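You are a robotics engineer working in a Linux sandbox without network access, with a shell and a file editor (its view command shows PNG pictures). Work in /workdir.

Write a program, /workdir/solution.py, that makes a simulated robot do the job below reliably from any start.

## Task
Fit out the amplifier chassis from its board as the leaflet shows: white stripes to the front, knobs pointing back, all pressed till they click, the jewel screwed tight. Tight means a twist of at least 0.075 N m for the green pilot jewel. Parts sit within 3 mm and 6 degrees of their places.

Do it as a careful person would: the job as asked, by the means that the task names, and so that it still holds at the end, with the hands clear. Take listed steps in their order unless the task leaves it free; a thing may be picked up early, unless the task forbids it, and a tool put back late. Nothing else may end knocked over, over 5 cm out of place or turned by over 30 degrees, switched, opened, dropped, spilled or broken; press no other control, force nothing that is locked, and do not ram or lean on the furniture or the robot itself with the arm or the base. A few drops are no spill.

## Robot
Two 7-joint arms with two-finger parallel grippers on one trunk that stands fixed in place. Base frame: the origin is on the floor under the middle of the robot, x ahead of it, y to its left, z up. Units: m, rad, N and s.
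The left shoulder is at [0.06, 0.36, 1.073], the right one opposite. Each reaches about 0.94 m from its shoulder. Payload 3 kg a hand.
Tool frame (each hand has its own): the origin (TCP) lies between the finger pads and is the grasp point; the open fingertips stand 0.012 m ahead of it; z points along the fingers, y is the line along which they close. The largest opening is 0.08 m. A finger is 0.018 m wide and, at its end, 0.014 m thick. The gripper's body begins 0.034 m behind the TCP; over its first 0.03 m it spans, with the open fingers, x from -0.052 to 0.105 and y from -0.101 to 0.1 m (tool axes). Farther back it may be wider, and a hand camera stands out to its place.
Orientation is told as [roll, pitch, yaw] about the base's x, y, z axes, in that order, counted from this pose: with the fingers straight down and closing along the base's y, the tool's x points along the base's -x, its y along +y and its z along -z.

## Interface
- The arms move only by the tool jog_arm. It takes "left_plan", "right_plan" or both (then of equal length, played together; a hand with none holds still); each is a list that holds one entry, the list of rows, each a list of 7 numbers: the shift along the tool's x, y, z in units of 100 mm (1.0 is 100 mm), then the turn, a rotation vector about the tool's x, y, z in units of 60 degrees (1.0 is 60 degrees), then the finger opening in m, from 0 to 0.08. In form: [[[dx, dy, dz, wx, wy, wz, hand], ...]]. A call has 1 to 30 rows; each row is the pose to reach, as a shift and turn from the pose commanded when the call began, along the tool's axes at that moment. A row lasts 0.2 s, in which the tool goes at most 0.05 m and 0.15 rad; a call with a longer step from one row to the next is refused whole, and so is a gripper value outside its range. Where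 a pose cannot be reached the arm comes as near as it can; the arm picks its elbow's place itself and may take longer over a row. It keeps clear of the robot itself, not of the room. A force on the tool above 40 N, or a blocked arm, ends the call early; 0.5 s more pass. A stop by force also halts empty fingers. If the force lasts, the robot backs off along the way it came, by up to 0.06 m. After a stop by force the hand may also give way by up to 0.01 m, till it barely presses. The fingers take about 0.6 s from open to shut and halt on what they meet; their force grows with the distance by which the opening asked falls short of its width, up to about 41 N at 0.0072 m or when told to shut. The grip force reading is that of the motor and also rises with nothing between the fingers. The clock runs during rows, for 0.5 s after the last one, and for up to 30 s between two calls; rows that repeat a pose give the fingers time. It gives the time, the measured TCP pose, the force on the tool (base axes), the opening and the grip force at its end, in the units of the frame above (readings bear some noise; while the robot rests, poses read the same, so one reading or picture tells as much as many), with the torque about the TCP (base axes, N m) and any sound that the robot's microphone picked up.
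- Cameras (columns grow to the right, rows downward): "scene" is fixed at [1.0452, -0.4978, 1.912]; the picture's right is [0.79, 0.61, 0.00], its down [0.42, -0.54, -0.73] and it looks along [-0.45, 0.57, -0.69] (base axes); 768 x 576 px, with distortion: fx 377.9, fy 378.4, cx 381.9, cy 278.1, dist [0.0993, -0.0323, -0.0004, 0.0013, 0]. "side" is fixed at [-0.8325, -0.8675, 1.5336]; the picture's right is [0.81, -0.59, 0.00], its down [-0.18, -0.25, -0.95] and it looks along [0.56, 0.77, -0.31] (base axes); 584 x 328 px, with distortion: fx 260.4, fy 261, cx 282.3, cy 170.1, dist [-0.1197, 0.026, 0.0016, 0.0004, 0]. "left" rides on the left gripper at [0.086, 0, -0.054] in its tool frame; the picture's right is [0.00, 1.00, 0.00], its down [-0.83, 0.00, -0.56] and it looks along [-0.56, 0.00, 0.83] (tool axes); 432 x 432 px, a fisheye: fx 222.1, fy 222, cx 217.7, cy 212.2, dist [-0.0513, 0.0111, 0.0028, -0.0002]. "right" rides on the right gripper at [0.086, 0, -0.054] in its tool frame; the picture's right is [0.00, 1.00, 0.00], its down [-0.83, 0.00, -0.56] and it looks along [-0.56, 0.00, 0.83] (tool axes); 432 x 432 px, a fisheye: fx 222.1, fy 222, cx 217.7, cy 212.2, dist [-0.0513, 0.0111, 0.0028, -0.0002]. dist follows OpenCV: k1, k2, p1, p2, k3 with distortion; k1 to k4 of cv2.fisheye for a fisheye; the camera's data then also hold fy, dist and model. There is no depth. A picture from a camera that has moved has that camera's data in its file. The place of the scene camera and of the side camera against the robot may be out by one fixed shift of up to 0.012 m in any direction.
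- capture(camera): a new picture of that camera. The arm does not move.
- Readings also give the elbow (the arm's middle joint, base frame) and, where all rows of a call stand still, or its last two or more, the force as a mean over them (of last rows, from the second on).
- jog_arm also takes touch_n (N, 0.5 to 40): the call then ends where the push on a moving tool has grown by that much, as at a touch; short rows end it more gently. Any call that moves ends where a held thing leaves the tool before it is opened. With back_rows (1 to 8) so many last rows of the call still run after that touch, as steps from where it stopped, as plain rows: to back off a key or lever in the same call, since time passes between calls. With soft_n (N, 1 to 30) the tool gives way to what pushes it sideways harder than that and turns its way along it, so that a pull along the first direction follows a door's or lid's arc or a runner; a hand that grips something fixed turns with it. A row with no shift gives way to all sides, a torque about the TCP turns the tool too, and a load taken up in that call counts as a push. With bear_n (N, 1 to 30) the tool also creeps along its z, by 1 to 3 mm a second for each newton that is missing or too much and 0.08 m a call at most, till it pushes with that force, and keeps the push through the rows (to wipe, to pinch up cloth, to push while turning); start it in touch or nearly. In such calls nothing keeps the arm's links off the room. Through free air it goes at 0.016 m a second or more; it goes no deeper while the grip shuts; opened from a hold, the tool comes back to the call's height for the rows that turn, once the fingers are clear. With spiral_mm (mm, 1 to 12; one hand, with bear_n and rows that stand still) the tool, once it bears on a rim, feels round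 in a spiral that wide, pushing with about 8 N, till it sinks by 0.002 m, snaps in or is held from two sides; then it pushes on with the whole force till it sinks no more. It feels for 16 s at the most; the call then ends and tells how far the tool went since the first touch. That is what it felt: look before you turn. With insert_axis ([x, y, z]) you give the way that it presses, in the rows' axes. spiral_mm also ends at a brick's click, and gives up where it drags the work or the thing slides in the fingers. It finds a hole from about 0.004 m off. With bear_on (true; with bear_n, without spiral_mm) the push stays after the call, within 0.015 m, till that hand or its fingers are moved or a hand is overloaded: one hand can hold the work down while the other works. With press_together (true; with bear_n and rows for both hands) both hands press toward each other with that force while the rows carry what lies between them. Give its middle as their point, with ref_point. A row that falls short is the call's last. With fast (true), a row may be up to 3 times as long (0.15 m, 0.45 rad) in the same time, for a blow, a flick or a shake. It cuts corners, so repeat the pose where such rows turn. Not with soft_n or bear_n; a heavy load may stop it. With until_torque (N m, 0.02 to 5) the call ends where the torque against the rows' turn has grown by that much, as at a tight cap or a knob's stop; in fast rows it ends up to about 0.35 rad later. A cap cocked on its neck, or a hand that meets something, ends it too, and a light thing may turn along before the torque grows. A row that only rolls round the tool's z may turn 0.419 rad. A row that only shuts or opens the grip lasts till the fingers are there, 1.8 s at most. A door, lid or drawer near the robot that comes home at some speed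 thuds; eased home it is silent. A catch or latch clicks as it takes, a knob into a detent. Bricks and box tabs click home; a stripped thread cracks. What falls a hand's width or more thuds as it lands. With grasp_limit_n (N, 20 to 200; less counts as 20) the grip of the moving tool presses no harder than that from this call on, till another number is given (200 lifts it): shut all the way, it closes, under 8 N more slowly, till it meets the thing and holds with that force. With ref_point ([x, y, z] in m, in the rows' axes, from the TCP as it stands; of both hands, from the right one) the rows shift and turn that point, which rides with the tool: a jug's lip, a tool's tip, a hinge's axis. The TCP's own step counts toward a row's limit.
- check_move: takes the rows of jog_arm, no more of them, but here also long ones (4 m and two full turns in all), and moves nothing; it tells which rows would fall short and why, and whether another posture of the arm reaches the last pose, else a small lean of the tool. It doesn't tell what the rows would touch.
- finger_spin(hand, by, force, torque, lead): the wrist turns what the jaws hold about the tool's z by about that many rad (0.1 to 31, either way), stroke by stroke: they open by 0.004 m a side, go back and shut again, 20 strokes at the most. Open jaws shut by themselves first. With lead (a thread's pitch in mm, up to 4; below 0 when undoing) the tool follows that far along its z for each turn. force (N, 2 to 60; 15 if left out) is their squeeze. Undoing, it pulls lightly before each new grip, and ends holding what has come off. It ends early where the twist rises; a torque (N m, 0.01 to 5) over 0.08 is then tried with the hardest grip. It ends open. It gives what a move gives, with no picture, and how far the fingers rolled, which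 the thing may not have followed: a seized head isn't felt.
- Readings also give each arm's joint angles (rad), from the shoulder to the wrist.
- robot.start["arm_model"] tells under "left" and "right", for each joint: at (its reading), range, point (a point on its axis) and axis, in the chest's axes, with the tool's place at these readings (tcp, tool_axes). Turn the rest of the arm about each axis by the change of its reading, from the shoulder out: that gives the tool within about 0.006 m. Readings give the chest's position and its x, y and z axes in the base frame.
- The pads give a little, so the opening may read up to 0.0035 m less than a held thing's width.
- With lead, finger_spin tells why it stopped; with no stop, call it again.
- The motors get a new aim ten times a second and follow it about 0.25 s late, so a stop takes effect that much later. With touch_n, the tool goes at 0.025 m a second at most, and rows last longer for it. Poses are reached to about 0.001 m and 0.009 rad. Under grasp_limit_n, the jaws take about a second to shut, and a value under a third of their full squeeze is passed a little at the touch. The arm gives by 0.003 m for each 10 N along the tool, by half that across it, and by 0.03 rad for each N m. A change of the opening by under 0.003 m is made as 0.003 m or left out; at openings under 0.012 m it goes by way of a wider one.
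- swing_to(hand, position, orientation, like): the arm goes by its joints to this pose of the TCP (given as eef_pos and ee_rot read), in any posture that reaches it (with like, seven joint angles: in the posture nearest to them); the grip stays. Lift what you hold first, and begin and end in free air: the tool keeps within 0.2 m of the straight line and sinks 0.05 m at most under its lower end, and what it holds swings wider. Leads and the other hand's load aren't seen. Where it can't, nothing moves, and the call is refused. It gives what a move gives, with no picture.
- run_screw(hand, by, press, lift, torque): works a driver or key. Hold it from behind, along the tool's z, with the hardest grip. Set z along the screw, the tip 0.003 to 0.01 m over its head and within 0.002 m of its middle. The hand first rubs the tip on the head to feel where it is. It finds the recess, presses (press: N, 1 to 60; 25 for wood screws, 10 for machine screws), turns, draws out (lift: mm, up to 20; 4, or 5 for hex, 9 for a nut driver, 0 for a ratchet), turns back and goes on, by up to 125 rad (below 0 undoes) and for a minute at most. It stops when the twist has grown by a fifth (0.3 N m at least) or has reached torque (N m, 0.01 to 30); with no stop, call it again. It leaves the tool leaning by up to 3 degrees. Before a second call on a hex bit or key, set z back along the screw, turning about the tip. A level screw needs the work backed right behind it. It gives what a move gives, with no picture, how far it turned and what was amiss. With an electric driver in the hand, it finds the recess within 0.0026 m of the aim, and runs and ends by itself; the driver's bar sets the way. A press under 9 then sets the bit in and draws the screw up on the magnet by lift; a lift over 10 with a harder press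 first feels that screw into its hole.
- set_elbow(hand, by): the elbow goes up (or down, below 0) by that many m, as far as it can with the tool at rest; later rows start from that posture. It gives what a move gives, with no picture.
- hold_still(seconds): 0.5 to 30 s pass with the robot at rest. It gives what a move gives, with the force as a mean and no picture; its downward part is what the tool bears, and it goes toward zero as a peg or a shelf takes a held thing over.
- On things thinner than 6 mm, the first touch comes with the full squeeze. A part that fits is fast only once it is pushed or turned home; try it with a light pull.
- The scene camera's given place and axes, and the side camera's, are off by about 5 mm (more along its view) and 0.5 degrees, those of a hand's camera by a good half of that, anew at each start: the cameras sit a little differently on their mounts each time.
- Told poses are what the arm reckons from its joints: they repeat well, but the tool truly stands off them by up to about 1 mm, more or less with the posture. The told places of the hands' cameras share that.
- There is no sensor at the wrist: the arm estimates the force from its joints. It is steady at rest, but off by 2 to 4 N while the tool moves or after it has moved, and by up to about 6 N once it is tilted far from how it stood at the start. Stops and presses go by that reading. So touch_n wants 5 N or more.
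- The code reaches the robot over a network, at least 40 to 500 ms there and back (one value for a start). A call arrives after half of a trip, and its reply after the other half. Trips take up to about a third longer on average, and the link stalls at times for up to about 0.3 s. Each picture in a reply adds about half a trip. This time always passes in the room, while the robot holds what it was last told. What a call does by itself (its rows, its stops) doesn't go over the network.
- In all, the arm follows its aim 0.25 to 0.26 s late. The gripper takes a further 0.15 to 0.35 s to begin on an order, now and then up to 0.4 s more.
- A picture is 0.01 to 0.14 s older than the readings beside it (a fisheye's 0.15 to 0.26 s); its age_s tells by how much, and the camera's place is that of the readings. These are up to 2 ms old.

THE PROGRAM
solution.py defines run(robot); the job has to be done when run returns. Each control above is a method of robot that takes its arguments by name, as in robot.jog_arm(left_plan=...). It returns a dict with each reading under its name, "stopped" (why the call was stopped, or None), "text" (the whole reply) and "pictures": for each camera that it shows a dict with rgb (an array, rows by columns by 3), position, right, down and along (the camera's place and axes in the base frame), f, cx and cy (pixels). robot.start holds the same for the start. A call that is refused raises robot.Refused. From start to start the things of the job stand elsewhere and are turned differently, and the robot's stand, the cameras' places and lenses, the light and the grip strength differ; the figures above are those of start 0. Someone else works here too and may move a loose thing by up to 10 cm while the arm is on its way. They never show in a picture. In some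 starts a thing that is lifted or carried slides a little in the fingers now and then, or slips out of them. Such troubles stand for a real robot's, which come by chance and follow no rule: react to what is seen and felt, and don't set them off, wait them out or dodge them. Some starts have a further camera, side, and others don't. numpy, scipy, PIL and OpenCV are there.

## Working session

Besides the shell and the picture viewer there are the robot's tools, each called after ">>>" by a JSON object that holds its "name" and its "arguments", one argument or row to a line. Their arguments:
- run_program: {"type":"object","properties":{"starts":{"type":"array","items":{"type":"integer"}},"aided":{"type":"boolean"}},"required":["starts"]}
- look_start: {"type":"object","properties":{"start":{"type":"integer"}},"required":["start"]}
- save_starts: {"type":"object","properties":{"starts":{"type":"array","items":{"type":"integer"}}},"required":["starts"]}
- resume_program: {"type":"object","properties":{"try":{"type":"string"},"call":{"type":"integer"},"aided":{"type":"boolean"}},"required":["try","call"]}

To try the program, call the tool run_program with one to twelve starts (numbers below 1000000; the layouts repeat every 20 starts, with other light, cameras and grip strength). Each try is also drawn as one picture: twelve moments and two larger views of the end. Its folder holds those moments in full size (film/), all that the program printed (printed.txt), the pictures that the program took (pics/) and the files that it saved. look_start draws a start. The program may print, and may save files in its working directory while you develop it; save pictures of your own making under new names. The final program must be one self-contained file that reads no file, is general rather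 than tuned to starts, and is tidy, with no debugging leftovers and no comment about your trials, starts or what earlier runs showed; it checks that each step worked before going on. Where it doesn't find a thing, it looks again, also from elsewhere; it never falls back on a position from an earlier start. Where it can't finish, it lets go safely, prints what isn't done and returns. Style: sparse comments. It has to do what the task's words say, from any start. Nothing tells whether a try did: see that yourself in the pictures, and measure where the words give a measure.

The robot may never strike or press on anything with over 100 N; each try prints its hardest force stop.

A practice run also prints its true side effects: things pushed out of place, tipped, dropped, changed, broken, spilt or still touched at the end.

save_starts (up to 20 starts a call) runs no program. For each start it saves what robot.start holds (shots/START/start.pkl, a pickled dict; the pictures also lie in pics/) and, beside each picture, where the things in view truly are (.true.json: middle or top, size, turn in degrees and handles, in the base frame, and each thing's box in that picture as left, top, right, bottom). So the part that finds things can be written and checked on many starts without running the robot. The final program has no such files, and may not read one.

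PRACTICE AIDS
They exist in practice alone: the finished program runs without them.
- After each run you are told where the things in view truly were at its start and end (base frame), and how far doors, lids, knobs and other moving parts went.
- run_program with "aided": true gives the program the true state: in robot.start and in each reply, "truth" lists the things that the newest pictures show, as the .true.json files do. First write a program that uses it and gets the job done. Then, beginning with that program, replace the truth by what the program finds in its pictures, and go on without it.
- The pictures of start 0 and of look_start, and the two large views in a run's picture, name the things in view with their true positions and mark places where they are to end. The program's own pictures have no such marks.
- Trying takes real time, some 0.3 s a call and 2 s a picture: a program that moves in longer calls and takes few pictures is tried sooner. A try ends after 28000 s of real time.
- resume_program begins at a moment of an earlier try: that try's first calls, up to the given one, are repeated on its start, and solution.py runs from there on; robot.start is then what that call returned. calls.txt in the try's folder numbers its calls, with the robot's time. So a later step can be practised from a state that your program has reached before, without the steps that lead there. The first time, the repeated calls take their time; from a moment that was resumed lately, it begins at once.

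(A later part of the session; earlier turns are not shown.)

```bash
cd /workdir/dev; cat p1_model.py p3_camera.py p4_parts.py
```

```text
"""Fits out the valve amplifier chassis from its kit board, in the leaflet's order."""
import copy
from contextlib import suppress
from dataclasses import dataclass, field
from functools import cache, cached_property
from itertools import product

import cv2
import numpy as np
from scipy.optimize import least_squares
from scipy.spatial import KDTree
from scipy.spatial.transform import Rotation

rad = np.radians
UP = np.array([0.0, 0.0, 1.0])


class Trouble(Exception):
    """A step cannot be finished."""


class Setback(Trouble):
    """A try failed, and another may work."""


# ---------------------------------------------------------------- the kit

@dataclass(frozen=True)
class Kind:
    """A kind of part. Heights count from its seat, the face that it stands on."""
    name: str
    radius: float
    height: float
    grip: float        # height of the TCP
    pins: float        # how far it reaches below its seat
    cup: float         # height of its cup on the board
    travel: float      # from the rim of its place to fully home
    keyed: bool

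    @property
    def opening(self):
        return 2 * self.radius + 0.013

    @property
    def squat(self):
        return self.height < 2 * self.radius


JEWEL = Kind('jewel', 0.0105, 0.017, 0.015, 0.0, 0.0, 0.004, False)
KNOB = Kind('knob', 0.011, 0.018, 0.0165, 0.0, 0.0, 0.012, True)
POWER = Kind('power valve', 0.016, 0.088, 0.070, 0.013, 0.014, 0.0125, True)
RECTIFIER = Kind('rectifier', 0.016, 0.068, 0.050, 0.013, 0.014, 0.0125, True)
CAN = Kind('filter can', 0.017, 0.063, 0.050, 0.013, 0.014, 0.0125, True)
PREAMP = Kind('preamp valve', 0.0105, 0.045, 0.032, 0.008, 0.010, 0.007, False)
SHIELD = Kind('shield', 0.014, 0.062, 0.052, 0.0, 0.0, 0.010, False)

# Chassis frame: origin mid deck, x to the back, y to the left. Rectangles are (middle, half size).
DECK = (0.0875, 0.18)
BOARD = ((-0.01, 0.0), (0.115, 0.36))
BOARD_LEVEL, BENCH_LEVEL = -0.048, -0.063
STRIP = -0.049
PILOT = (-0.068, 0.11)
SHAFTS = [(-0.068, -0.05), (-0.068, -0.11)]
OCTALS = [(0.0505, 0.04), (0.0505, -0.03), (-0.018, 0.075), (-0.018, 0.145)]
NOVALS = [(-0.018, -0.025), (-0.018, -0.08), (-0.018, -0.135)]
OCTAL_TOP, NOVAL_TOP = 0.014, 0.012
TRANSFORMERS = [((0.052, 0.132), (0.027, 0.046), 0.070), ((0.054, -0.125), (0.024, 0.040), 0.056)]
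LETTERING = ([((-0.069, y), (0.008, 0.013)) for y in (-0.002, 0.022, 0.046, 0.07, 0.142)]
             + [((-0.084, y), (0.005, 0.016)) for _, y in SHAFTS] + [((-0.042, y), (0.005, 0.019)) for _, y in NOVALS])
LEAFLET = (0.15, 0.42, 0.263)
PEG = 0.009
THREAD_PITCH, THREAD_TURNS = 0.001, 3

# The leaflet's steps: kind, place on the deck, height of the seat over the deck.
STEPS = ([(JEWEL, PILOT, 0.006)] + [(KNOB, p, 0.002) for p in SHAFTS]
         + [(POWER, p, OCTAL_TOP) for p in OCTALS[:2]]
         + [(RECTIFIER, OCTALS[2], OCTAL_TOP), (CAN, OCTALS[3], OCTAL_TOP)]
         + [(PREAMP, p, NOVAL_TOP + 0.001) for p in NOVALS] + [(SHIELD, p, 0.002) for p in NOVALS])


@dataclass(eq=False)
class Part:
    kind: Kind
    seat: np.ndarray = None
    axis: np.ndarray = None
    known: bool = False
    fitted: bool = False
    readings: list = field(default_factory=list)       # of its mark: (turn, weight)

    def put(self, seat, axis=UP):
        self.seat, self.axis, self.known, self.readings = seat, axis, True, []

    @property
    def upright(self):
        return self.axis[2] > 0.99

    @property
    def middle(self):
        return self.seat + self.axis * self.kind.height / 2

    def mark(self):
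        """(turn, weight); at turn 0 a stripe is to the robot and a pointer away from it."""
        if not any(weight for _, weight in self.readings):
            return 0.0, 0.0
        turns, weights = np.array(self.readings).T
        agreeing = (np.abs(wrap(turns - turns[:, None])) < rad(10)) * weights
        weights = agreeing[agreeing.sum(1).argmax()]
        return np.angle(weights @ np.exp(1j * turns)), weights.sum()


# ---------------------------------------------------------------- geometry

@dataclass
class Frame:
    origin: np.ndarray
    yaw: float

    def at(self, xy, z=0.0):
        return self.world(np.array([xy[0], xy[1], z]))

    def world(self, points):
        return self.origin + points @ yawed(self.yaw).T

    def local(self, points):
        return (points - self.origin) @ yawed(self.yaw)


def yawed(angle):
    c, s = np.cos(angle), np.sin(angle)
    return np.array([[c, -s, 0], [s, c, 0], [0, 0, 1.0]])


def wrap(angle):
    return (angle + np.pi) % (2 * np.pi) - np.pi


def unit(v):
    return v / (np.linalg.norm(v, axis=-1, keepdims=True) + 1e-12)


def apart(a, b):
    return np.linalg.norm((a - b)[..., :2], axis=-1)


def within(points, centre, radius):
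    return apart(points[..., :2], np.array(centre[:2])) < radius


def inside(points, centre, half):
    return (np.abs(points[..., :2] - centre) < half).all(-1)


def lattice(*axes):
    return np.stack(np.meshgrid(*axes, indexing='ij'), -1)


def plan_grid(half_x, half_y, pitch):
    return lattice(*(np.arange(-round(h / pitch), round(h / pitch) + 1) * pitch for h in (half_x, half_y)), [0.0])[:, :, 0]


def box_shell(x, y, z, pitch=0.008):
    grid = lattice(*(np.linspace(a, b, int(np.ceil(abs(b - a) / pitch)) + 1) for a, b in (x, y, z)))
    inner = np.zeros(grid.shape[:3], bool)
    inner[1:-1, 1:-1, 1:-1] = True
    return grid[~inner]


def ring(axis, angles):
    """Directions round the axis; on an upright one, 0 is to the back."""
    across = unit(np.cross(axis, [1.0, 1e-6, 0]))
    return np.outer(np.cos(angles), np.cross(across, axis)) + np.outer(np.sin(angles), across)


def outline(kind, seat, axis, extra=0.0):
    heights = np.linspace(-kind.pins - extra, kind.height + extra, 9)
    return (seat + heights[:, None, None] * axis + (kind.radius + extra) * ring(axis, rad(np.arange(0, 360, 30)))).reshape(-1, 3)


# ---------------------------------------------------------------- the hand
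# A pose is [x, y, z, yaw, tilt, roll]. Tilt leans the fingers toward the yaw; roll lifts one end of the hand.

FINGERS_DOWN = np.diag([-1.0, 1.0, -1.0])
PALM = np.vstack([
    box_shell((-0.021, 0.021), (-0.102, 0.102), (-0.034, -0.05)),
    box_shell((-0.026, 0.026), (-0.102, 0.102), (-0.065, -0.13), 0.018),
    box_shell((-0.052, -0.028), (-0.017, 0.017), (-0.046, -0.087), 0.012),
    box_shell((0.074, 0.112), (-0.013, 0.013), (-0.048, -0.09), 0.013),
    box_shell((0.03, 0.074), (-0.005, 0.005), (-0.07, -0.09), 0.015),
    box_shell((-0.045, 0.045), (-0.045, 0.045), (-0.11, -0.14), 0.03),
    box_shell((-0.055, 0.055), (-0.05, 0.05), (-0.16, -0.28), 0.03)])
FINGER = [box_shell((-0.009, 0.009), (0, 0.015), (0.012, -0.006), 0.006),
          box_shell((-0.0105, 0.0105), (0.005, 0.027), (-0.018, -0.034), 0.008)]


def pose_at(position, yaw=0.0, tilt=0.0, roll=0.0):
    return np.array([*position, yaw, tilt, roll])


def shifted(pose, by):
    return pose + np.r_[by, 0, 0, 0]


def tool_axes(poses):
    angles = poses.reshape(-1, 6)[:, [4, 5, 3]] * [-1, 1, 1]
    return (Rotation.from_euler('yxz', angles).as_matrix() @ FINGERS_DOWN).reshape(*poses.shape[:-1], 3, 3)


def backed(poses, by):
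    """The poses drawn back along the fingers."""
    return np.concatenate([poses[..., :3] - by * tool_axes(poses)[..., 2], poses[..., 3:]], -1)


def placed(poses, shape):
    return poses[..., None, :3] + shape @ np.swapaxes(tool_axes(poses), -1, -2)


def fingers(opening, boxes=FINGER):
    return [(box + [0, opening / 2, 0]) * [1, side, 1] for box in boxes for side in (1, -1)]


def hand(opening):
    return np.vstack([PALM, *fingers(opening)])


def in_the_way(opening):
    """The pieces of the hand that its own camera sees."""
    finger = [box_shell((-0.010, 0.010), (-0.001, 0.016), (0.013, -0.008), 1),
              box_shell((-0.0115, 0.0115), (0.003, 0.029), (-0.008, -0.036), 1)]
    return fingers(opening, finger) + [box_shell(x, (y, y + 0.026), z, 0.02) for y in np.arange(-0.104, 0.1, 0.026)
                                       for x, z in (((-0.021, 0.023), (-0.033, -0.05)), ((0.02, 0.03), (-0.036, -0.13)))]


@dataclass
class Load:
    """A part in a hand, with its seat and axis in the tool's frame."""
    part: Part
    seat: np.ndarray
    axis: np.ndarray

    @classmethod
    def held_at(cls, pose, part, seat, axis):
        return cls(part, (seat - pose[:3]) @ tool_axes(pose), axis @ tool_axes(pose))

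    @property
    def grip(self):
        return -self.seat @ self.axis

    @property
    def offset(self):
        return np.linalg.norm(np.cross(self.seat, self.axis))

    @property
    def tilt(self):
        """The hand's tilt that has the part upright."""
        return np.arctan2(-self.axis[0], -self.axis[2])

    def at(self, pose):
        return pose[:3] + tool_axes(pose) @ self.seat, tool_axes(pose) @ self.axis

    def correct(self, seen):
        """Follows a picture as far as it shows more than its own scatter."""
        kind = self.part.kind
        half, leans = kind.height / 2, not kind.squat and abs(wrap(seen.tilt - self.tilt)) > rad(3)
        middle = self.seat + half * self.axis
        slid = (seen.seat + half * seen.axis - middle) * [1, 0, 1]
        if leans:
            self.axis = unit(seen.axis * [1, 0, 1])
        along = (slid @ self.axis) * self.axis
        for shift, least in ((along, 0.004), (slid - along, 0.005 if kind.squat else 0.0025)):
            middle = middle + shift * (leans or np.linalg.norm(shift) > least)
        self.seat = middle - half * self.axis

    def pose_for(self, seat, yaw, lean=0.0):
        """The hand's pose that has the part stand on that seat, or on its edge there if it is to lean."""
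        kind, pose = self.part.kind, pose_at(seat, yaw, self.tilt - lean)
        middle = kind.height / 2 * abs(np.cos(lean)) + kind.radius * abs(np.sin(lean))
        return shifted(pose, middle * UP - tool_axes(pose) @ (self.seat + kind.height / 2 * self.axis))


# ---------------------------------------------------------------- pictures

@dataclass
class Camera:
    mount: np.ndarray = field(default_factory=lambda: np.zeros(6))     # off its told place: shift and turn
    grey: np.ndarray = field(default_factory=lambda: np.zeros(3))      # how it shows the deck


class View:
    """A picture of a hand's fisheye camera."""

    def __init__(self, picture, camera):
        self.rgb = picture['rgb'].astype(np.float32)
        self.camera = camera
        self.told = np.array(picture['position'], float)
        self.told_axes = Rotation.from_matrix([picture['right'], picture['down'], picture['along']]).as_matrix()
        self.focal = np.array([picture['f'], picture.get('fy', picture['f'])])
        self.middle = np.array([picture['cx'], picture['cy']])
        self.lens = [*picture['dist'][3::-1], 1]
        rows, columns = np.indices(self.rgb.shape[:2])
        self.valid = np.float32(np.hypot(columns - self.middle[0], rows - self.middle[1]) < 1.03 * self.focal[0])

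    def without(self, bodies):
        view = copy.copy(self)
        view.valid = self.valid.copy()
        for points in bodies:
            cv2.fillConvexPoly(view.valid, cv2.convexHull(self.project(points).astype(np.int32)), 0)
        return view

    @property
    def eye(self):
        return self.told + self.camera.mount[:3] @ self.told_axes

    @property
    def axes(self):
        return Rotation.from_rotvec(self.camera.mount[3:]).as_matrix() @ self.told_axes

    def project(self, points):
        q = (points - self.eye) @ self.axes.T
        r = np.hypot(q[..., 0], q[..., 1]) + 1e-12
        t = np.minimum(np.arctan2(r, q[..., 2]), 1.6)
        return q[..., :2] * (t * np.polyval(self.lens, t * t) / r)[..., None] * self.focal + self.middle

    @cached_property
    def tones(self):
        r, g, b = cv2.split(np.log(cv2.GaussianBlur(self.rgb, (0, 0), 0.7) + 8))
        return np.dstack([r - g, b - g, (r + g + b) / 3])

    @cached_property
    def slopes(self):
        du, dv = (cv2.Sobel(self.tones * np.float32([1.5, 1.5, 1]), -1, *order, scale=1 / 8) for order in ((1, 0), (0, 1)))
        return np.dstack([(du * du).sum(-1), (du * dv).sum(-1), (dv * dv).sum(-1)])

    @cached_property
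    def broad_slopes(self):
        return cv2.GaussianBlur(self.slopes, (0, 0), 2.0)

    @staticmethod
    def pick(pixels, *images):
        """Each image's values at the pixels; 0 outside it."""
        flat = pixels.astype(np.float32).reshape(-1, 2)
        grid = np.resize(flat, (len(flat) // 256 + 1, 256, 2))
        return [cv2.remap(image, grid, None, cv2.INTER_LINEAR).reshape(-1, *image.shape[2:])[:len(flat)]
                .reshape(*pixels.shape[:-1], *image.shape[2:]) for image in images]

    def sample(self, points, *images):
        return self.pick(self.project(points), *images)


# ---------------------------------------------------------------- finding the chassis

def deck_drawing(pitch):
    grid = plan_grid(DECK[0] + 0.008, DECK[1], pitch)
    cream, black = (160, 140, 100), (30, 28, 28)
    drawing = np.full(grid.shape, (110, 80, 45), np.float32)
    drawing[np.abs(grid[..., 0]) < DECK[0]] = 75, 78, 78
    drawing[(grid[..., 0] > -DECK[0]) & (grid[..., 0] < STRIP)] = cream
    for centre, half, _ in TRANSFORMERS:
        drawing[inside(grid, centre, half)] = black
    for places, radius, hole in ((OCTALS, 0.017, 0.005), (NOVALS, 0.0125, 0.006)):
        for place in places:
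            drawing[within(grid, np.add(place, (0.004, 0)), radius)] = cream
            drawing[within(grid, np.add(place, (0.006, 0)), hole)] = black
    return cv2.GaussianBlur(drawing, (0, 0), 0.8)


def spot_chassis(views, pitch=0.004):
    """(match, frame) of the likeliest deck in front of the robot."""
    drawing, grid = deck_drawing(pitch), plan_grid(0.34, 0.56, pitch)
    inner = grid[drawing.shape[0] // 2:, drawing.shape[1] // 2:]

    def best(heights, yaws):
        found = []
        for z in heights:
            for yaw in yaws:
                frame = Frame(np.array([0.68, 0.0, z]), yaw)
                match = sum(cv2.matchTemplate(v.sample(frame.world(grid), v.rgb)[0], drawing, cv2.TM_CCOEFF_NORMED)
                            for v in views) / len(views)
                at = np.unravel_index(match.argmax(), match.shape)
                found.append((match[at], Frame(frame.world(inner[at]), yaw)))
        return max(found, key=lambda f: f[0])

    _, rough = best(np.arange(0.76, 1.07, 0.03), rad(np.arange(-32, 33, 8)))
    return best(rough.origin[2] + np.arange(-0.02, 0.021, 0.005), rough.yaw + rad(np.arange(-4, 5, 2)))


MARK_PITCH = 0.0005


def detail(rgb):
    grey = np.log(rgb.mean(-1) + 25, dtype=np.float32)
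    return cv2.GaussianBlur(grey, (0, 0), 1.0) - cv2.GaussianBlur(grey, (0, 0), 4.0)


@cache
def socket_marks():
    """Landmarks as (place in the chassis frame, look from above)."""
    grid = plan_grid(0.022, 0.022, MARK_PITCH)
    octal = within(grid, (0, 0), 0.017) & ~within(grid, (0, 0), 0.0043) & ~within(grid, (-0.0052, 0), 0.0014)
    for angle in rad(np.arange(22.5, 360, 45)):
< truncated lines 400-419 >
...f the landmarks that show within slack of where they are expected."""
    found = []
    for place, look in marks:
        half = (np.array(look.shape) // 2) * MARK_PITCH
        grid = plan_grid(*(half + slack), MARK_PITCH)
        rgb, valid = view.sample(chassis.world(grid + place), view.rgb, view.valid)
        if unit(view.eye - chassis.world(place))[2] < 0.55:
            continue
        match = cv2.matchTemplate(detail(rgb), look, cv2.TM_CCOEFF_NORMED)
        i, j = np.unravel_index(match.argmax(), match.shape)
        if match[i, j] < 0.55 or not (0 < i < len(match) - 1 and 0 < j < len(match) - 1):
            continue
        if valid[i:i + look.shape[0], j:j + look.shape[1]].min() < 1:
            continue
        peak = [k + (c - a) / (2 * (2 * b - a - c)) for k, (a, b, c) in ((i, match[i - 1:i + 2, j]), (j, match[i, j - 1:j + 2]))]
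        offset = (np.array(peak) - len(match) // 2) * MARK_PITCH
        found.append((view, place, view.project(chassis.world(place + [*offset, 0]))))
    return found


def adjust(chassis, seen, mounts, level=None):
    """Fits the chassis and the camera mounts to the sightings; gives the frame and the misses in pixels."""
    def misses(x):
        for mount, values in zip(mounts, x[4:].reshape(-1, 6)):
            mount[:] = values
        frame = Frame(x[:3], x[3])
        return np.array([view.project(frame.world(place)) - pixel for view, place, pixel in seen])

    def residuals(x):
        off_level = 0 if level is None else (x[2] - level) / 0.0001
        return np.r_[misses(x).ravel(), off_level, (x[4:].reshape(-1, 6) / np.repeat([0.004, 0.007], 3)).ravel()]

    x = least_squares(residuals, np.r_[chassis.origin, chassis.yaw, np.ravel(mounts)], loss='soft_l1', x_scale=0.002).x
    return Frame(x[:3], x[3]), np.linalg.norm(misses(x), axis=1)


def drift(view, chassis, marks):
    """How far the chassis has slid, as (x, y, yaw); None if too little of it shows."""
    seen = sightings(view, chassis, marks, 0.005)
    if len(seen) < 3:
        return None
    places, pixels = (np.array(column) for column in list(zip(*seen))[1:])

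    def residuals(x):
        frame = Frame(chassis.origin + [*x[:2], 0], chassis.yaw + x[2])
        return np.r_[(view.project(frame.world(places)) - pixels).ravel() / 0.6, x[2] / 0.002]

    fit = least_squares(residuals, np.zeros(3), loss='cauchy', x_scale=0.001)
    return fit.x if (np.abs(fit.fun[:-1].reshape(-1, 2)).max(1) < 2).sum() >= 3 else None


def balance(views, chassis):
    """Takes each camera's grey from the cream strip."""
    strip = chassis.world(plan_grid(0.01, DECK[1] - 0.02, 0.003) + [PILOT[0], 0, 0]).reshape(-1, 3)
    for view in views:
        samples = [tones[valid > 0.99] for tones, valid in
                   (v.sample(strip, v.tones, v.valid) for v in views if v.camera is view.camera)]
        view.camera.grey = np.median(np.vstack(samples), 0) - (0.11, -0.19, 0.57)


# ---------------------------------------------------------------- finding the parts

# Colours against the deck's grey: log red/green, log blue/green, log brightness; then their spreads.
COLOURS = {
    'glass': ((0.03, -0.01, 0.20), (0.08, 0.08, 0.50)),
    'chrome': ((0.06, -0.04, 0.15), (0.08, 0.10, 0.70)),
    'steel': ((0.08, -0.08, 0.45), (0.07, 0.11, 0.50)),
    'black': ((0.10, -0.10, -1.2), (0.25, 0.30, 0.50)),
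    'hollow': ((0.25, -0.35, -0.9), (0.30, 0.40, 0.55)),
    'brown': ((0.44, -0.40, -0.4), (0.12, 0.20, 0.60)),
    'oxblood': ((0.58, -0.22, -0.6), (0.20, 0.25, 0.60)),
    'blue': ((-0.12, 0.48, -0.2), (0.20, 0.25, 0.70)),
    'green': ((-0.80, -0.62, -0.2), (0.35, 0.30, 0.70)),
    'mirror': ((0.17, -0.25, 0.1), (0.20, 0.25, 0.90))}


def dome(radius, foot, top, colour):
    return [(radius * np.cos(a), foot + (top - foot) * np.sin(a), colour) for a in rad(np.arange(15, 91, 15))]


# Outlines from the middle of the seat to the top, in mm: radius, height, colour on the way there.
PROFILES = {
    JEWEL: [(5, 0, 'hollow'), (10.5, 0, 'mirror'), (10.5, 9.5, 'mirror'), (8, 10, 'mirror')] + dome(8, 10, 17.4, 'green'),
    KNOB: [(10.8, 0, 'oxblood'), (10.5, 17.7, 'oxblood'), (0, 17.7, 'oxblood')],
    POWER: [(16, 0, 'black'), (16, 20, 'black'), (16, 69, 'glass'), (16, 73, 'chrome')] + dome(16, 73, 89, 'chrome'),
    RECTIFIER: [(16, 0, 'hollow'), (16, 22, 'brown'), (15, 22, 'brown'), (15, 56, 'glass')] + dome(15, 56, 68.4, 'chrome'),
    CAN: [(17, 0, 'black'), (17, 5, 'black'), (17, 62, 'blue'), (14.6, 63, 'blue'), (0, 63, 'steel')],
    PREAMP: [(10.5, 0, 'glass'), (10.5, 36, 'glass'), (10.5, 38.5, 'chrome')] + dome(10.5, 38.5, 45, 'chrome'),
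    SHIELD: [(12.5, 0, 'hollow'), (13.8, 0, 'steel'), (13.6, 62, 'steel'), (7, 62, 'steel'), (0, 62, 'hollow')]}


@cache
def skin(kind):
    """Sample points of a kind: on its flanks, round its rims and on its faces."""
    flanks, rims, faces = [], [], []
    a, before, was = np.zeros(2), None, None
    for *b, colour in PROFILES[kind]:
        b = np.array(b) / 1000
        length = np.linalg.norm(b - a)
        normal = unit(b - a)[::-1] * [1, -1]
        if before is not None and (colour != was or normal @ before < 0.9):
            rims += [(*a, angle, *before, *normal) for angle in np.arange(0, 6.28, 0.006 / max(a[0], 0.006))]
        count = int(np.ceil(length / 0.005))
        for t in (np.arange(count) + 0.5) / count:
            r, h = a + t * (b - a)
            flanks += [(r, h, side, *normal, length / count) for side in (-1, 1) if normal[0] > 0.1]
            faces += [(r, h, angle, *normal, r * length / count, *np.ravel(COLOURS[colour]))
                      for angle in rad(np.arange(0, 360, 45) + 22.5 * (len(faces) % 16 > 0))]
        a, before, was = b, normal, colour
    return [np.array(rows).T for rows in (flanks, rims, faces)]


def evidence(kind, view, seats, axes, rough=False):
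    """For each pose: how well the edges and the colours agree, and the share of the part that is in the picture."""
    flanks, rims, faces = (rows[:, ::3 if rough else 1] for rows in skin(kind))
    slopes = view.broad_slopes if rough else view.slopes
    seats, axes = seats[:, None], axes[:, None]
    to_eye = view.eye - seats
    up = (to_eye * axes).sum(-1)
    front = unit(to_eye - up[..., None] * axes)
    out, side = (to_eye * front).sum(-1), np.cross(axes, front)

    def place(r, h, angle):
        radial = np.cos(angle)[..., None] * front + np.sin(angle)[..., None] * side
        return seats + r[:, None] * radial + h[:, None] * axes, radial

    def facing(r, h, angle, normal):
        return normal[0] * (out * np.cos(angle) - r) + normal[1] * (up - h)

    r, h, sign, *normal, length = flanks
    cosine = (r - normal[1] * (up - h) / normal[0]) / (out + 1e-9)
    flank, radial = place(r, h, sign * np.arccos(np.clip(cosine, -1, 1)))
    flank_way = np.cross(normal[0][:, None] * radial + normal[1][:, None] * axes, unit(view.eye - flank))
    r, h, angle = rims[:3]
    rim, radial = place(r, h, angle)
    shows = np.maximum(facing(r, h, angle, rims[3:5]), facing(r, h, angle, rims[5:7])) > 0
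    points, ways = np.concatenate([flank, rim], 1), np.concatenate([flank_way, np.cross(axes, radial)], 1)
    weight = np.concatenate([(np.abs(cosine) < 1) * length, shows * 0.004], 1)
    pixels = view.project(points)
    tu, tv = np.moveaxis(unit(view.project(points + 0.001 * ways) - pixels), -1, 0)
    (uu, uv, vv), valid = (np.moveaxis(x, -1, 0) for x in view.pick(pixels, slopes, view.valid[..., None]))
    across = np.sqrt(np.maximum(tv * tv * uu - 2 * tu * tv * uv + tu * tu * vv, 0))
    along = np.sqrt(np.maximum(uu + vv - across ** 2, 0))
    seen = weight * valid[0]
    edges = (seen * (across - along) / (across + along + 0.08)).sum(1) / (seen.sum(1) + 1e-9)

    r, h, angle, *normal, area = faces[:6]
    tones, valid = view.sample(place(r, h, angle)[0], view.tones, view.valid)
    area = area * np.maximum(facing(r, h, angle, normal), 0) * valid
    alike = np.exp(-0.5 * (((tones - view.camera.grey - faces[6:9].T) / faces[9:].T) ** 2).sum(-1))
    patches = faces[6][:, None] == np.unique(faces[6])
    sizes = np.sqrt(area @ patches) + 1e-9
    return edges, ((area * alike) @ patches / sizes).sum(1) / sizes.sum(1), seen.sum(1) / (weight.sum(1) + 1e-9)


def likeness(kind, views, seats, axes, colour_weight=0.5, rough=False):
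    total = shown = 0
    for view in views:
        edges, colours, share = evidence(kind, view, seats, axes, rough)
        total, shown = total + share * (edges + colour_weight * colours), shown + share
    return total / np.maximum(shown, 0.6 * min(len(views), 2))


def refine(kind, views, seat, axis, shifts, leans=(), pivot=0.0, rounds=7, count=120, colour_weight=0.3):
    """(likeness, seat, axis) of the best pose within about those shifts and leans of the given one."""
    moves = np.array([[*s, 0, 0, 0] for s in shifts] + [[0, 0, 0, *lean] for lean in leans])
    rng = np.random.default_rng(0)
    mean, spread = np.zeros(len(moves)), np.eye(len(moves))
    for _ in range(rounds):
        tries = np.vstack([mean, rng.multivariate_normal(mean, spread, count)])
        axes = unit(axis + tries @ moves[:, 3:])
        seats = seat + tries @ moves[:, :3] + pivot * (axis - axes)
        scores = likeness(kind, views, seats, axes, colour_weight)
        top = tries[np.argsort(0.003 * (tries ** 2).sum(1) - scores)[:count // 10]]
        mean, spread = top.mean(0), np.cov(top.T).reshape(spread.shape) + 0.1 * spread
    return scores[0], seats[0], axes[0]


def hunt(kind, views, seats, axes, count):
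    """The best few of many poses, by a rough look, as (seat, axis)."""
    scores = np.concatenate([likeness(kind, views, seats[k:k + 1500], axes[k:k + 1500], 1.0, True)
                             for k in range(0, len(seats), 1500)])
    middles, found = seats + axes * kind.height / 2, []
    for _ in range(count):
        k = scores.argmax()
        found.append((seats[k], axes[k]))
        scores[(np.linalg.norm(middles - middles[k], axis=1) < 0.015) & (axes @ axes[k] > 0.85)] = -1
    return found


def in_hand(kind, view, pose, axis, grip):
    """(likeness, seat, axis) of a held part, which can only slide between the pads and turn about their line."""
    across = tool_axes(pose)[:, 1]
    sideways = unit(np.cross(across, axis))
    axis = np.cross(sideways, across)
    slides, shifts, leans = lattice(np.arange(-0.018, 0.007, 0.002), np.arange(-0.006, 0.007, 0.002),
                                    rad(np.arange(-16, 17, 4))).reshape(-1, 3, 1).transpose(1, 0, 2)
    axes = np.cos(leans) * axis + np.sin(leans) * sideways
    seats = pose[:3] + shifts * sideways + (slides - grip) * axes
    k = likeness(kind, [view], seats, axes, 0.3).argmax()
    still, slid = (refine(kind, [view], *start, [0.0012 * sideways, 0.0015 * axis, 0.0005 * across], [0.02 * sideways], grip)
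                   for start in ((pose[:3] - grip * axis, axis), (seats[k], axes[k])))
    return slid if slid[0] > still[0] + 0.04 else still


def pointer(view, seat, axis):
    """(turn, weight) of a knob's yellow pointer."""
    top = seat + (KNOB.height + 0.0003) * axis
    outward, sideways = np.linspace(0.002, 0.0085, 14), np.linspace(-0.0024, 0.0024, 25)

    def yellow(points):
        tones, valid = view.sample(points, view.tones, view.valid)
        return (tones @ [-1.0, -1.0, 0.4]) * (valid.min() > 0.99)

    angles = rad(np.arange(0, 360, 4))
    rays = np.median(yellow(top + outward[:, None, None] * ring(axis, angles)), 0)
    turn = angles[rays.argmax()]
    if rays.max() - np.median(rays) < 0.5:
        return 0.0, 0.0
    for _ in range(3):
        along, across = ring(axis, turn + np.array([0, np.pi / 2]))
        band = yellow(top + outward[:, None, None] * along + sideways[:, None] * across)
        band = np.maximum(band - (band.max(1, keepdims=True) + np.median(rays)) / 2, 1e-9)
        slope, offset = np.polyfit(outward, band @ sideways / band.sum(1), 1)
        turn, top = turn + slope, top + offset * across
    return wrap(turn), 0.01 * max(unit(view.eye - top) @ axis, 0) ** 2 / ((view.eye - top) ** 2).sum()


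def stripe(kind, view, seat, axis):
    """(turn, weight) of a valve's or the can's white stripe."""
    angles = rad(np.arange(0, 360, 2))
    heights = np.linspace(0.012, 0.05, 12) if kind is CAN else np.linspace(0.004, 0.017, 8)
    radial = ring(axis, angles)
    points = seat + heights[:, None, None] * axis + (kind.radius + 0.0009) * radial
    tones, valid = view.sample(points, view.tones, view.valid)
    tones = tones - view.camera.grey
    white = np.median(tones[..., 2] - np.abs(tones[..., :2]).sum(-1), 0)
    to_eye = view.eye - points.mean(0)
    facing = (radial * unit(to_eye - np.outer(to_eye @ axis, axis))).sum(-1)
    flank = np.maximum(np.roll(white, 9), np.roll(white, -9))
    ridge = np.where((facing > 0.45) & (valid.mean(0) > 0.7), white - flank, 0)
    k = ridge.argmax()
    if ridge[k] < 0.5:
        return 0.0, 0.0
    near = np.arange(k - 9, k + 10)
    bright = np.maximum(white.take(near, mode='wrap') - white[k] + 0.6 * ridge[k], 0)
    return wrap(rad(2 * np.average(near, weights=bright)) + np.pi), min(ridge[k], 1.2) * facing[k] ** 4 * 0.02 / (to_eye[k] ** 2).sum()


def read_turn(kind, view, seat, axis):
    """The mark is read against the outline in the same picture, so that the camera's own error drops out."""
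    sideways = unit(np.cross(axis, view.eye - seat))
    if kind is KNOB:
        return pointer(view, refine(kind, [view], seat, axis, 0.0007 * np.eye(3)[:2], rounds=4, count=60)[1], axis)
    _, seat, axis = refine(kind, [view], seat, axis, [0.0007 * sideways], [0.008 * sideways], rounds=4, count=60)
    return stripe(kind, view, seat, axis)


def spot_leaflet(views, chassis):
    """(contrast, frame) of the white panel that leans beside the board."""
    depth, width, height = LEAFLET
    ups, acrosses = np.linspace(0.02, 0.9, 16), np.linspace(0.01, 0.3, 12)

    def border(sign, inset):
        up, across = np.r_[ups, 0 * acrosses + inset / height], np.r_[0 * ups + inset / width, acrosses]
        return np.c_[(up - 0.5) * depth, sign * (across - 0.5) * width, up * height]

    def contrast(view, middles, sign, yaw):
        (inner, seen), (outer, _) = (view.sample(middles + border(sign, inset) @ yawed(yaw).T, view.tones, view.valid)
                                     for inset in (0.004, -0.004))
        return (np.clip((inner - outer) @ [-1.0, 1.0, 1.0], -1, 1) * seen).mean(1)

    found = []
    for sign in (1, -1):
        middles = chassis.world(plan_grid(0.14, 0.06, 0.003).reshape(-1, 1, 3) + [0, sign * (BOARD[1][1] + width / 2 + 0.04), BENCH_LEVEL])
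        near = [v for v in views if sign * chassis.local(v.eye)[1] > 0.1]
        for yaw in chassis.yaw + rad(np.arange(-12, 13, 1.5)):
            scores = sum(contrast(view, middles, sign, yaw) for view in near) / len(near)
            found.append((scores.max(), Frame(middles[scores.argmax(), 0], yaw)))
    return max(found, key=lambda f: f[0])
```

```bash
cd /workdir/dev; cat p2_arm.py p5_scene.py
```

```text
# ---------------------------------------------------------------- the arms

class Arm:
    def __init__(self, robot, side):
        self.robot, self.side = robot, side
        self.sign = 1 if side == 'left' else -1
        self.shoulder = np.array([0.06, 0.36 * self.sign, 1.073])
        self.camera = Camera()
        self.reply = robot.start
        self.opening = min(self.width, 0.08)
        self.clicked = False
        self.load = self.source = None
        self.pose = self.measured()

    @property
    def width(self):
        return self.reply[f'{self.side}_width']

    def holds(self, kind):
        return self.opening == 0 and 1.3 * kind.radius < self.width < 2.6 * kind.radius

    def measured(self):
        back, roll, yaw = Rotation.from_euler('xyz', self.reply[f'{self.side}_ee_rot']).as_euler('yxz')
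        return pose_at(self.reply[f'{self.side}_eef_pos'], self.wound(yaw), -back, roll)

    def wound(self, yaw):
        """The same yaw within the wrist's range."""
        middle = rad(-45) * self.sign
        return middle + wrap(yaw - middle)

    def reach(self, poses):
        """Metres left before the arm is stretched out; below 0 also where the wrist runs out of turn."""
        x, y, z = np.moveaxis(tool_axes(poses), -1, 0)
        arm = poses[..., :3] - 0.207 * z - self.shoulder
        along = (arm * z).sum(-1)
        across = arm - along[..., None] * z
        rough = poses[..., 3] - np.arctan2(arm[..., 1], arm[..., 0])
        twist = self.sign * (rough + wrap(np.arctan2(-(across * y).sum(-1), -(across * x).sum(-1)) - rough))
        free = (twist > rad(-195)) & (twist < rad(105)) & (along < 0.2)
        return np.where(free, 0.7194 - np.hypot(np.linalg.norm(across, axis=-1) - 0.088, along), -1)

    def reaches(self, poses):
        return np.minimum(self.reach(poses), self.reach(shifted(poses, 0.07 * UP))) > 0.008

    def shape(self):
        held = [outline(self.load.part.kind, self.load.seat, self.load.axis)] if self.load else []
        return np.vstack([hand(max(self.opening, self.width)), *held])

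    def ask(self, control, **arguments):
        try:
            return getattr(self.robot, control)(**arguments)
        except self.robot.Refused as refusal:
            raise Setback(f'{control} was refused: {refusal}') from None

    def command(self, control, **arguments):
        self.reply = self.ask(control, **arguments)
        self.clicked |= 'snap' in str(self.reply.get('heard'))
        if self.load and not self.holds(self.load.part.kind):
            self.pose = self.measured()
            part, self.load, (seat, _) = self.load.part, None, self.load.at(self.pose)
            part.seat = seat
            raise Setback(f'the {part.kind.name} slipped out of the fingers')

    def play(self, poses, **options):
        """Runs through the poses, one a row; False if that ended early."""
        for first in range(0, len(poses), 30):
            batch, axes = np.array(poses[first:first + 30]), tool_axes(self.pose)
            turns = Rotation.from_matrix(axes.T @ tool_axes(batch)).as_rotvec() / rad(60)
            rows = np.c_[(batch[:, :3] - self.pose[:3]) @ axes * 10, turns, np.full(len(batch), self.opening)]
            self.command('jog_arm', **{f'{self.side}_plan': [rows.tolist()]}, **options)
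            stop = self.reply['stopped']
            if stop and "on the row's line" in stop:
                way = unit(batch[-1, :3] - self.pose[:3])
                self.pose = shifted(self.pose, way * ((self.measured() - self.pose)[:3] @ way))
                return False
            if stop or 'bear_n' in options or 'out of reach' in self.reply['text']:
                self.pose = self.measured()
                return False
            self.pose = batch[-1]
        return True

    def move(self, *stations, step=0.035, rest=1, **options):
        """Straight lines through the stations; one that is repeated makes a pause."""
        poses = [self.pose]
        for station in stations:
            way = station - poses[-1]
            count = int(np.ceil(max(np.linalg.norm(way[:3]) / step, np.linalg.norm(way[3:]) / 0.125, 1)))
            poses += list(np.linspace(poses[-1], station, count + 1)[1:])
        return self.play(poses[1:] + poses[-1:] * rest, **options)

    def shift(self, by, step=0.015, **options):
        return self.move(shifted(self.pose, by), step=step, **options)

    def settle(self):
        """In free air: takes out what is left between the pose asked for and the one measured."""
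        goal = self.pose
        for _ in range(2):
            miss = self.measured() - goal
            if np.linalg.norm(miss[:3]) < 0.0008 and np.linalg.norm(miss[3:]) < 0.008:
                break
            self.pose = self.measured()
            self.move(goal)

    def jaws(self, opening):
        self.opening = opening
        self.play([self.pose])

    def lower(self, goal):
        """Down till something is met; a stop far short of the goal may be a mere graze."""
        for force in (6, 9):
            if self.move(goal, step=0.004, rest=0, touch_n=force) or self.pose[2] < goal[2] + 0.02:
                break

    def feel_round(self, force, width_mm):
        self.play([self.pose] * 3, bear_n=force, spiral_mm=width_mm, insert_axis=(-UP @ tool_axes(self.pose)).tolist())

    def spin(self, angle, force, torque):
        """Turns what stands between the fingers on its thread; True if the twist rose to that torque."""
        self.command('finger_spin', hand=self.side, by=angle, force=force, torque=torque, lead=THREAD_PITCH * 1000)
        self.pose = self.measured()
        return 'rose' in self.reply['text']

    def look(self):
        picture = self.ask('capture', camera=self.side)['pictures'][self.side]
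        return View(picture, self.camera).without(placed(self.measured(), box) for box in in_the_way(self.width))


# ---------------------------------------------------------------- what stands where

CELL = 0.0015
MAP = plan_grid(0.33, 0.75, CELL)
MARGINS = (0.0015, 0.003, 0.006, 0.009, 0.012)
FOUND, GONE = 0.78, 0.5        # likeness over which a part counts as found, and under which as gone


def levels(points):
    """Heights of deck, board or bench under points of the chassis frame."""
    return np.select([inside(points, (0, 0), DECK), inside(points, *BOARD)], [0, BOARD_LEVEL], BENCH_LEVEL)


def cells(points):
    return np.clip(np.rint((points[..., :2] - MAP[0, 0, :2]) / CELL), 0, np.subtract(MAP.shape[:2], 1)).astype(int)


class Relief:
    """A height map of things to keep clear of."""

    def __init__(self, chassis, heights):
        self.chassis, self.grown = chassis, {0: np.float32(heights)}

    def gaps(self, points, margin):
        """How far the points are over all that lies within the margin of them."""
        if margin not in self.grown:
            disc = cv2.getStructuringElement(cv2.MORPH_ELLIPSE, (2 * round(margin / CELL) + 1,) * 2)
            self.grown[margin] = cv2.dilate(self.grown[0], disc)
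        points = self.chassis.local(points)
        return points[..., 2] - self.grown[margin][tuple(np.moveaxis(cells(points), -1, 0))]

    def room(self, poses, opening):
        """The widest margin that the hand keeps at each pose."""
        tips, room = np.vstack(fingers(opening)), np.zeros(len(poses))
        left = np.arange(len(poses))
        for margin in MARGINS:
            for shape, above in ((tips, 0.001), (PALM, margin)):
                if len(left):
                    left = left[self.gaps(placed(poses[left], shape), margin).min(-1) > above]
            room[left] = margin
        return room

    def rise(self, poses, shape):
        """How far each pose has to go up for the shape to pass freely."""
        return np.maximum(0.014 - self.gaps(placed(poses, shape), 0.006).min(-1), 0)

    def route(self, arm, goal, shape):
        """Stations to the goal: up, across and down, bowed toward the robot where that is lower or easier to reach."""
        way, best = goal - arm.pose, None
        count = int(max(np.linalg.norm(way[:3]) / 0.028, np.linalg.norm(way[3:]) / 0.12)) + 1
        shares = np.linspace(0, 1, 3 * count + 1)
        paces = [shares, shares ** 3, 1 - (1 - shares) ** 3][:3 if abs(way[4]) > rad(30) else 1]
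        for bow, pace in product((0, 0.03, 0.06, 0.1), paces):
            line = arm.pose + np.outer(shares, way)
            line[:, 4] = arm.pose[4] + pace * way[4]
            line[:, 0] -= np.minimum(bow * np.abs(np.sin(np.pi * shares)) ** 0.7, self.chassis.local(line[:, :3])[:, 0].clip(-0.08) + 0.08)
            rise = self.rise(line, shape)
            floor = (line[:, 2] + rise)[rise > 0].max(initial=line[:, 2].min())
            line[:, 2] = np.maximum(line[:, 2], floor)
            cost = floor + 0.4 * bow + 10 * max(0, 0.012 - arm.reach(line[1:]).min()) + (0.008 - arm.reach(line)).clip(0).mean()
            if best is None or cost < best[0]:
                best = cost, line[::3]
        first, *line = best[1]
        return ([first, first] if first[2] > arm.pose[2] else []) + line + ([line[-1], goal] if line[-1][2] > goal[2] + 1e-6 else [])


class Scene:
    def __init__(self, chassis):
        self.chassis, self.leaflet = chassis, None
        self.parts = [Part(kind) for kind, _, _ in STEPS]
        self.cups = []        # tops of the valves' cups and of the shields' pegs
        self.marks = []

    def strayed(self):
        return [part for part in self.parts if not part.known and part.seat is not None]

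    def loose(self, kind):
        parts = [part for part in self.parts if part.kind is kind and part.known and not part.fitted]
        return sorted(parts, key=lambda part: apart(part.seat, self.chassis.origin))

    def follow(self, view):
        """The board can slide on the bench, with all that is on it."""
        slid = drift(view, self.chassis, self.marks)
        if slid is not None:
            old, new = self.chassis, Frame(self.chassis.origin + [*slid[:2] / 2, 0], self.chassis.yaw + slid[2] / 3)
            for part in self.parts:
                if part.known:
                    part.seat = new.world(old.local(part.seat))
            self.chassis = new

    def relief(self, *without, clutter=True):
        heights = levels(MAP)
        for centre, half, top in TRANSFORMERS:
            heights[inside(MAP, centre, half)] = top
        if clutter:
            behind = MAP[..., 0] - BOARD[0][0] - BOARD[1][0]
            heights[behind > 0.055] = BENCH_LEVEL + 0.09
            heights[(behind > 0.13) | ((behind > 0.055) & (np.abs(MAP[..., 1]) > BOARD[1][1] + 0.04))] = BENCH_LEVEL + 0.25
        if clutter and self.leaflet:
            depth, width, height = LEAFLET
            points = self.leaflet.local(self.chassis.world(MAP))
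            panel = BENCH_LEVEL + height * np.minimum(points[..., 0] / depth + 0.52, 1)
            heights = np.where(inside(points, (0.02, 0), (depth / 2 + 0.022, width / 2)), np.maximum(heights, panel), heights)
        discs = ([(*p, OCTAL_TOP, 0.017) for p in OCTALS] + [(*p, NOVAL_TOP, 0.0125) for p in NOVALS]
                 + [(*p, 0.014, 0.004) for p in SHAFTS] + [(*PILOT, 0.010, 0.007)] + [(*cup, cup[2] - BOARD_LEVEL + 0.002) for cup in self.cups])
        for part in self.parts:
            if part.known and part not in without:
                kind, lean = part.kind, np.hypot(*part.axis[:2])
                ends = np.linspace(lean * kind.radius / 2 - kind.pins, kind.height - lean * kind.radius / 2, 20)
                discs += [(*p, kind.radius) for p in self.chassis.local(part.seat + np.outer(ends, part.axis) + lean * kind.radius * UP)]
        tops = np.full(heights.shape, -1, np.float32)
        for *centre, top, radius in sorted(discs, key=lambda disc: disc[2]):
            cv2.circle(tops, cells(np.array(centre))[::-1].tolist(), round(radius / CELL), top, -1)
        return Relief(self.chassis, np.maximum(heights, tops))

    def rests(self, part):
        """Free places where the part can stand."""
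        kind = part.kind
        if kind.cup:
            spots = [cup for cup in self.cups if abs(cup[2] - BOARD_LEVEL - kind.cup) < 0.0005]
        else:
            spots = ([(PILOT[0], y, 0) for y in (-0.005, 0.025, 0.055)]
                     + [(x, side * y, BOARD_LEVEL) for x in (-0.085, -0.05) for y in (0.26, 0.32) for side in (1, -1)])
        spots = self.chassis.world(np.reshape(spots, (-1, 3)))
        return spots[self.relief(part).gaps(spots, kind.radius + 0.006) > -0.003]

    def standing(self, kind, spots):
        seats = self.chassis.world(spots + np.outer(levels(spots) + kind.cup, UP))
        return seats, np.tile(UP, (len(seats), 1))

    def lying(self, kind, spots):
        """Poses on its side, resting on whatever is highest to either side of its middle."""
        angles = rad(np.arange(0, 360, 15))
        middles = np.repeat(self.chassis.world(spots) * [1, 1, 0], len(angles), 0)
        ways = np.tile(ring(UP, angles), (len(spots), 1))
        offsets = np.linspace(-0.45, 0.45, 6) * kind.height
        relief = self.relief(*(part for part in self.parts if part.known and part.upright), clutter=False)
        ground = -relief.gaps(middles[:, None] + offsets[:, None] * ways[:, None], 0.003)
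        a, b = np.array(list(product(range(3), range(3, 6)))).T
        slopes = (ground[:, b] - ground[:, a]) / (offsets[b] - offsets[a])
        heights = ground[:, a] - slopes * offsets[a]
        highest = np.arange(len(ground)), heights.argmax(1)
        axes = unit(ways + np.outer(slopes[highest], UP))
        return middles + np.outer(heights[highest] + kind.radius, UP) - axes * kind.height / 2, axes

    def masked(self, views, *but):
        bodies = [outline(p.kind, p.seat, p.axis) for p in self.parts if p.known and p not in but]
        return [view.without(bodies) for view in views]

    def read_mark(self, part, views):
        if part.kind.keyed and part.upright:
            part.readings += [read_turn(part.kind, view, part.seat, UP) for view in views]

    def check(self, views):
        """Loose parts that the views should show and do not are no longer known."""
        for part in self.parts:
            if part.known and not part.fitted:
                pose = part.seat[None], part.axis[None]
                clear = [v for v, m in zip(views, self.masked(views, part)) if evidence(part.kind, m, *pose)[2] > 0.7
                         and np.linalg.norm(v.eye - part.seat) < 0.26 and not self.screened(v, part)]
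                if clear and refine(part.kind, clear, part.seat, part.axis, 0.0015 * np.eye(3), rounds=4, count=60, colour_weight=1)[0] < GONE:
                    part.known = False

    def screened(self, view, part):
        ray = self.chassis.local(np.linspace(part.seat + 0.004 * UP, view.eye, 40))
        return (ray[:, 2] < levels(ray)).any() or any((inside(ray, c, h) & (ray[:, 2] < top)).any() for c, h, top in TRANSFORMERS)

    def search(self, views, centre, half, fallen=True):
        """Looks for the parts that are not known, within a rectangle of the chassis frame."""
        spots = plan_grid(*half, 0.004).reshape(-1, 3) + [*centre, 0]
        spots = spots[inside(spots, BOARD[0], np.add(BOARD[1], 0.05))]
        for side_on in (False, True)[:1 + fallen]:
            for kind in (CAN, POWER, RECTIFIER, SHIELD, KNOB, JEWEL, PREAMP):
                missing = [part for part in self.parts if part.kind is kind and not part.known]
                if not missing:
                    continue
                masked = self.masked(views)
                poses = self.lying(kind, spots) if side_on else self.standing(kind, spots)
                found = []
                for seat, axis in hunt(kind, masked, *poses, len(missing) + (7 if side_on else 2)):
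                    shifts, leans = (np.eye(3), 0.08 * ring(axis, rad([0, 90]))) if side_on else (np.eye(3)[:2], ())
                    found.append(refine(kind, masked, seat, axis, 0.002 * shifts, leans, kind.height / 2, colour_weight=1))
                for score, seat, axis in sorted(found, key=lambda f: -f[0]):
                    middle = seat + axis * kind.height / 2
                    taken = any(p.known and apart(p.middle, middle) < 0.9 * (kind.radius + p.kind.radius) for p in self.parts)
                    if missing and score > FOUND and not taken:
                        missing[-1].put(seat, axis)
                        self.read_mark(missing.pop(), views)
```

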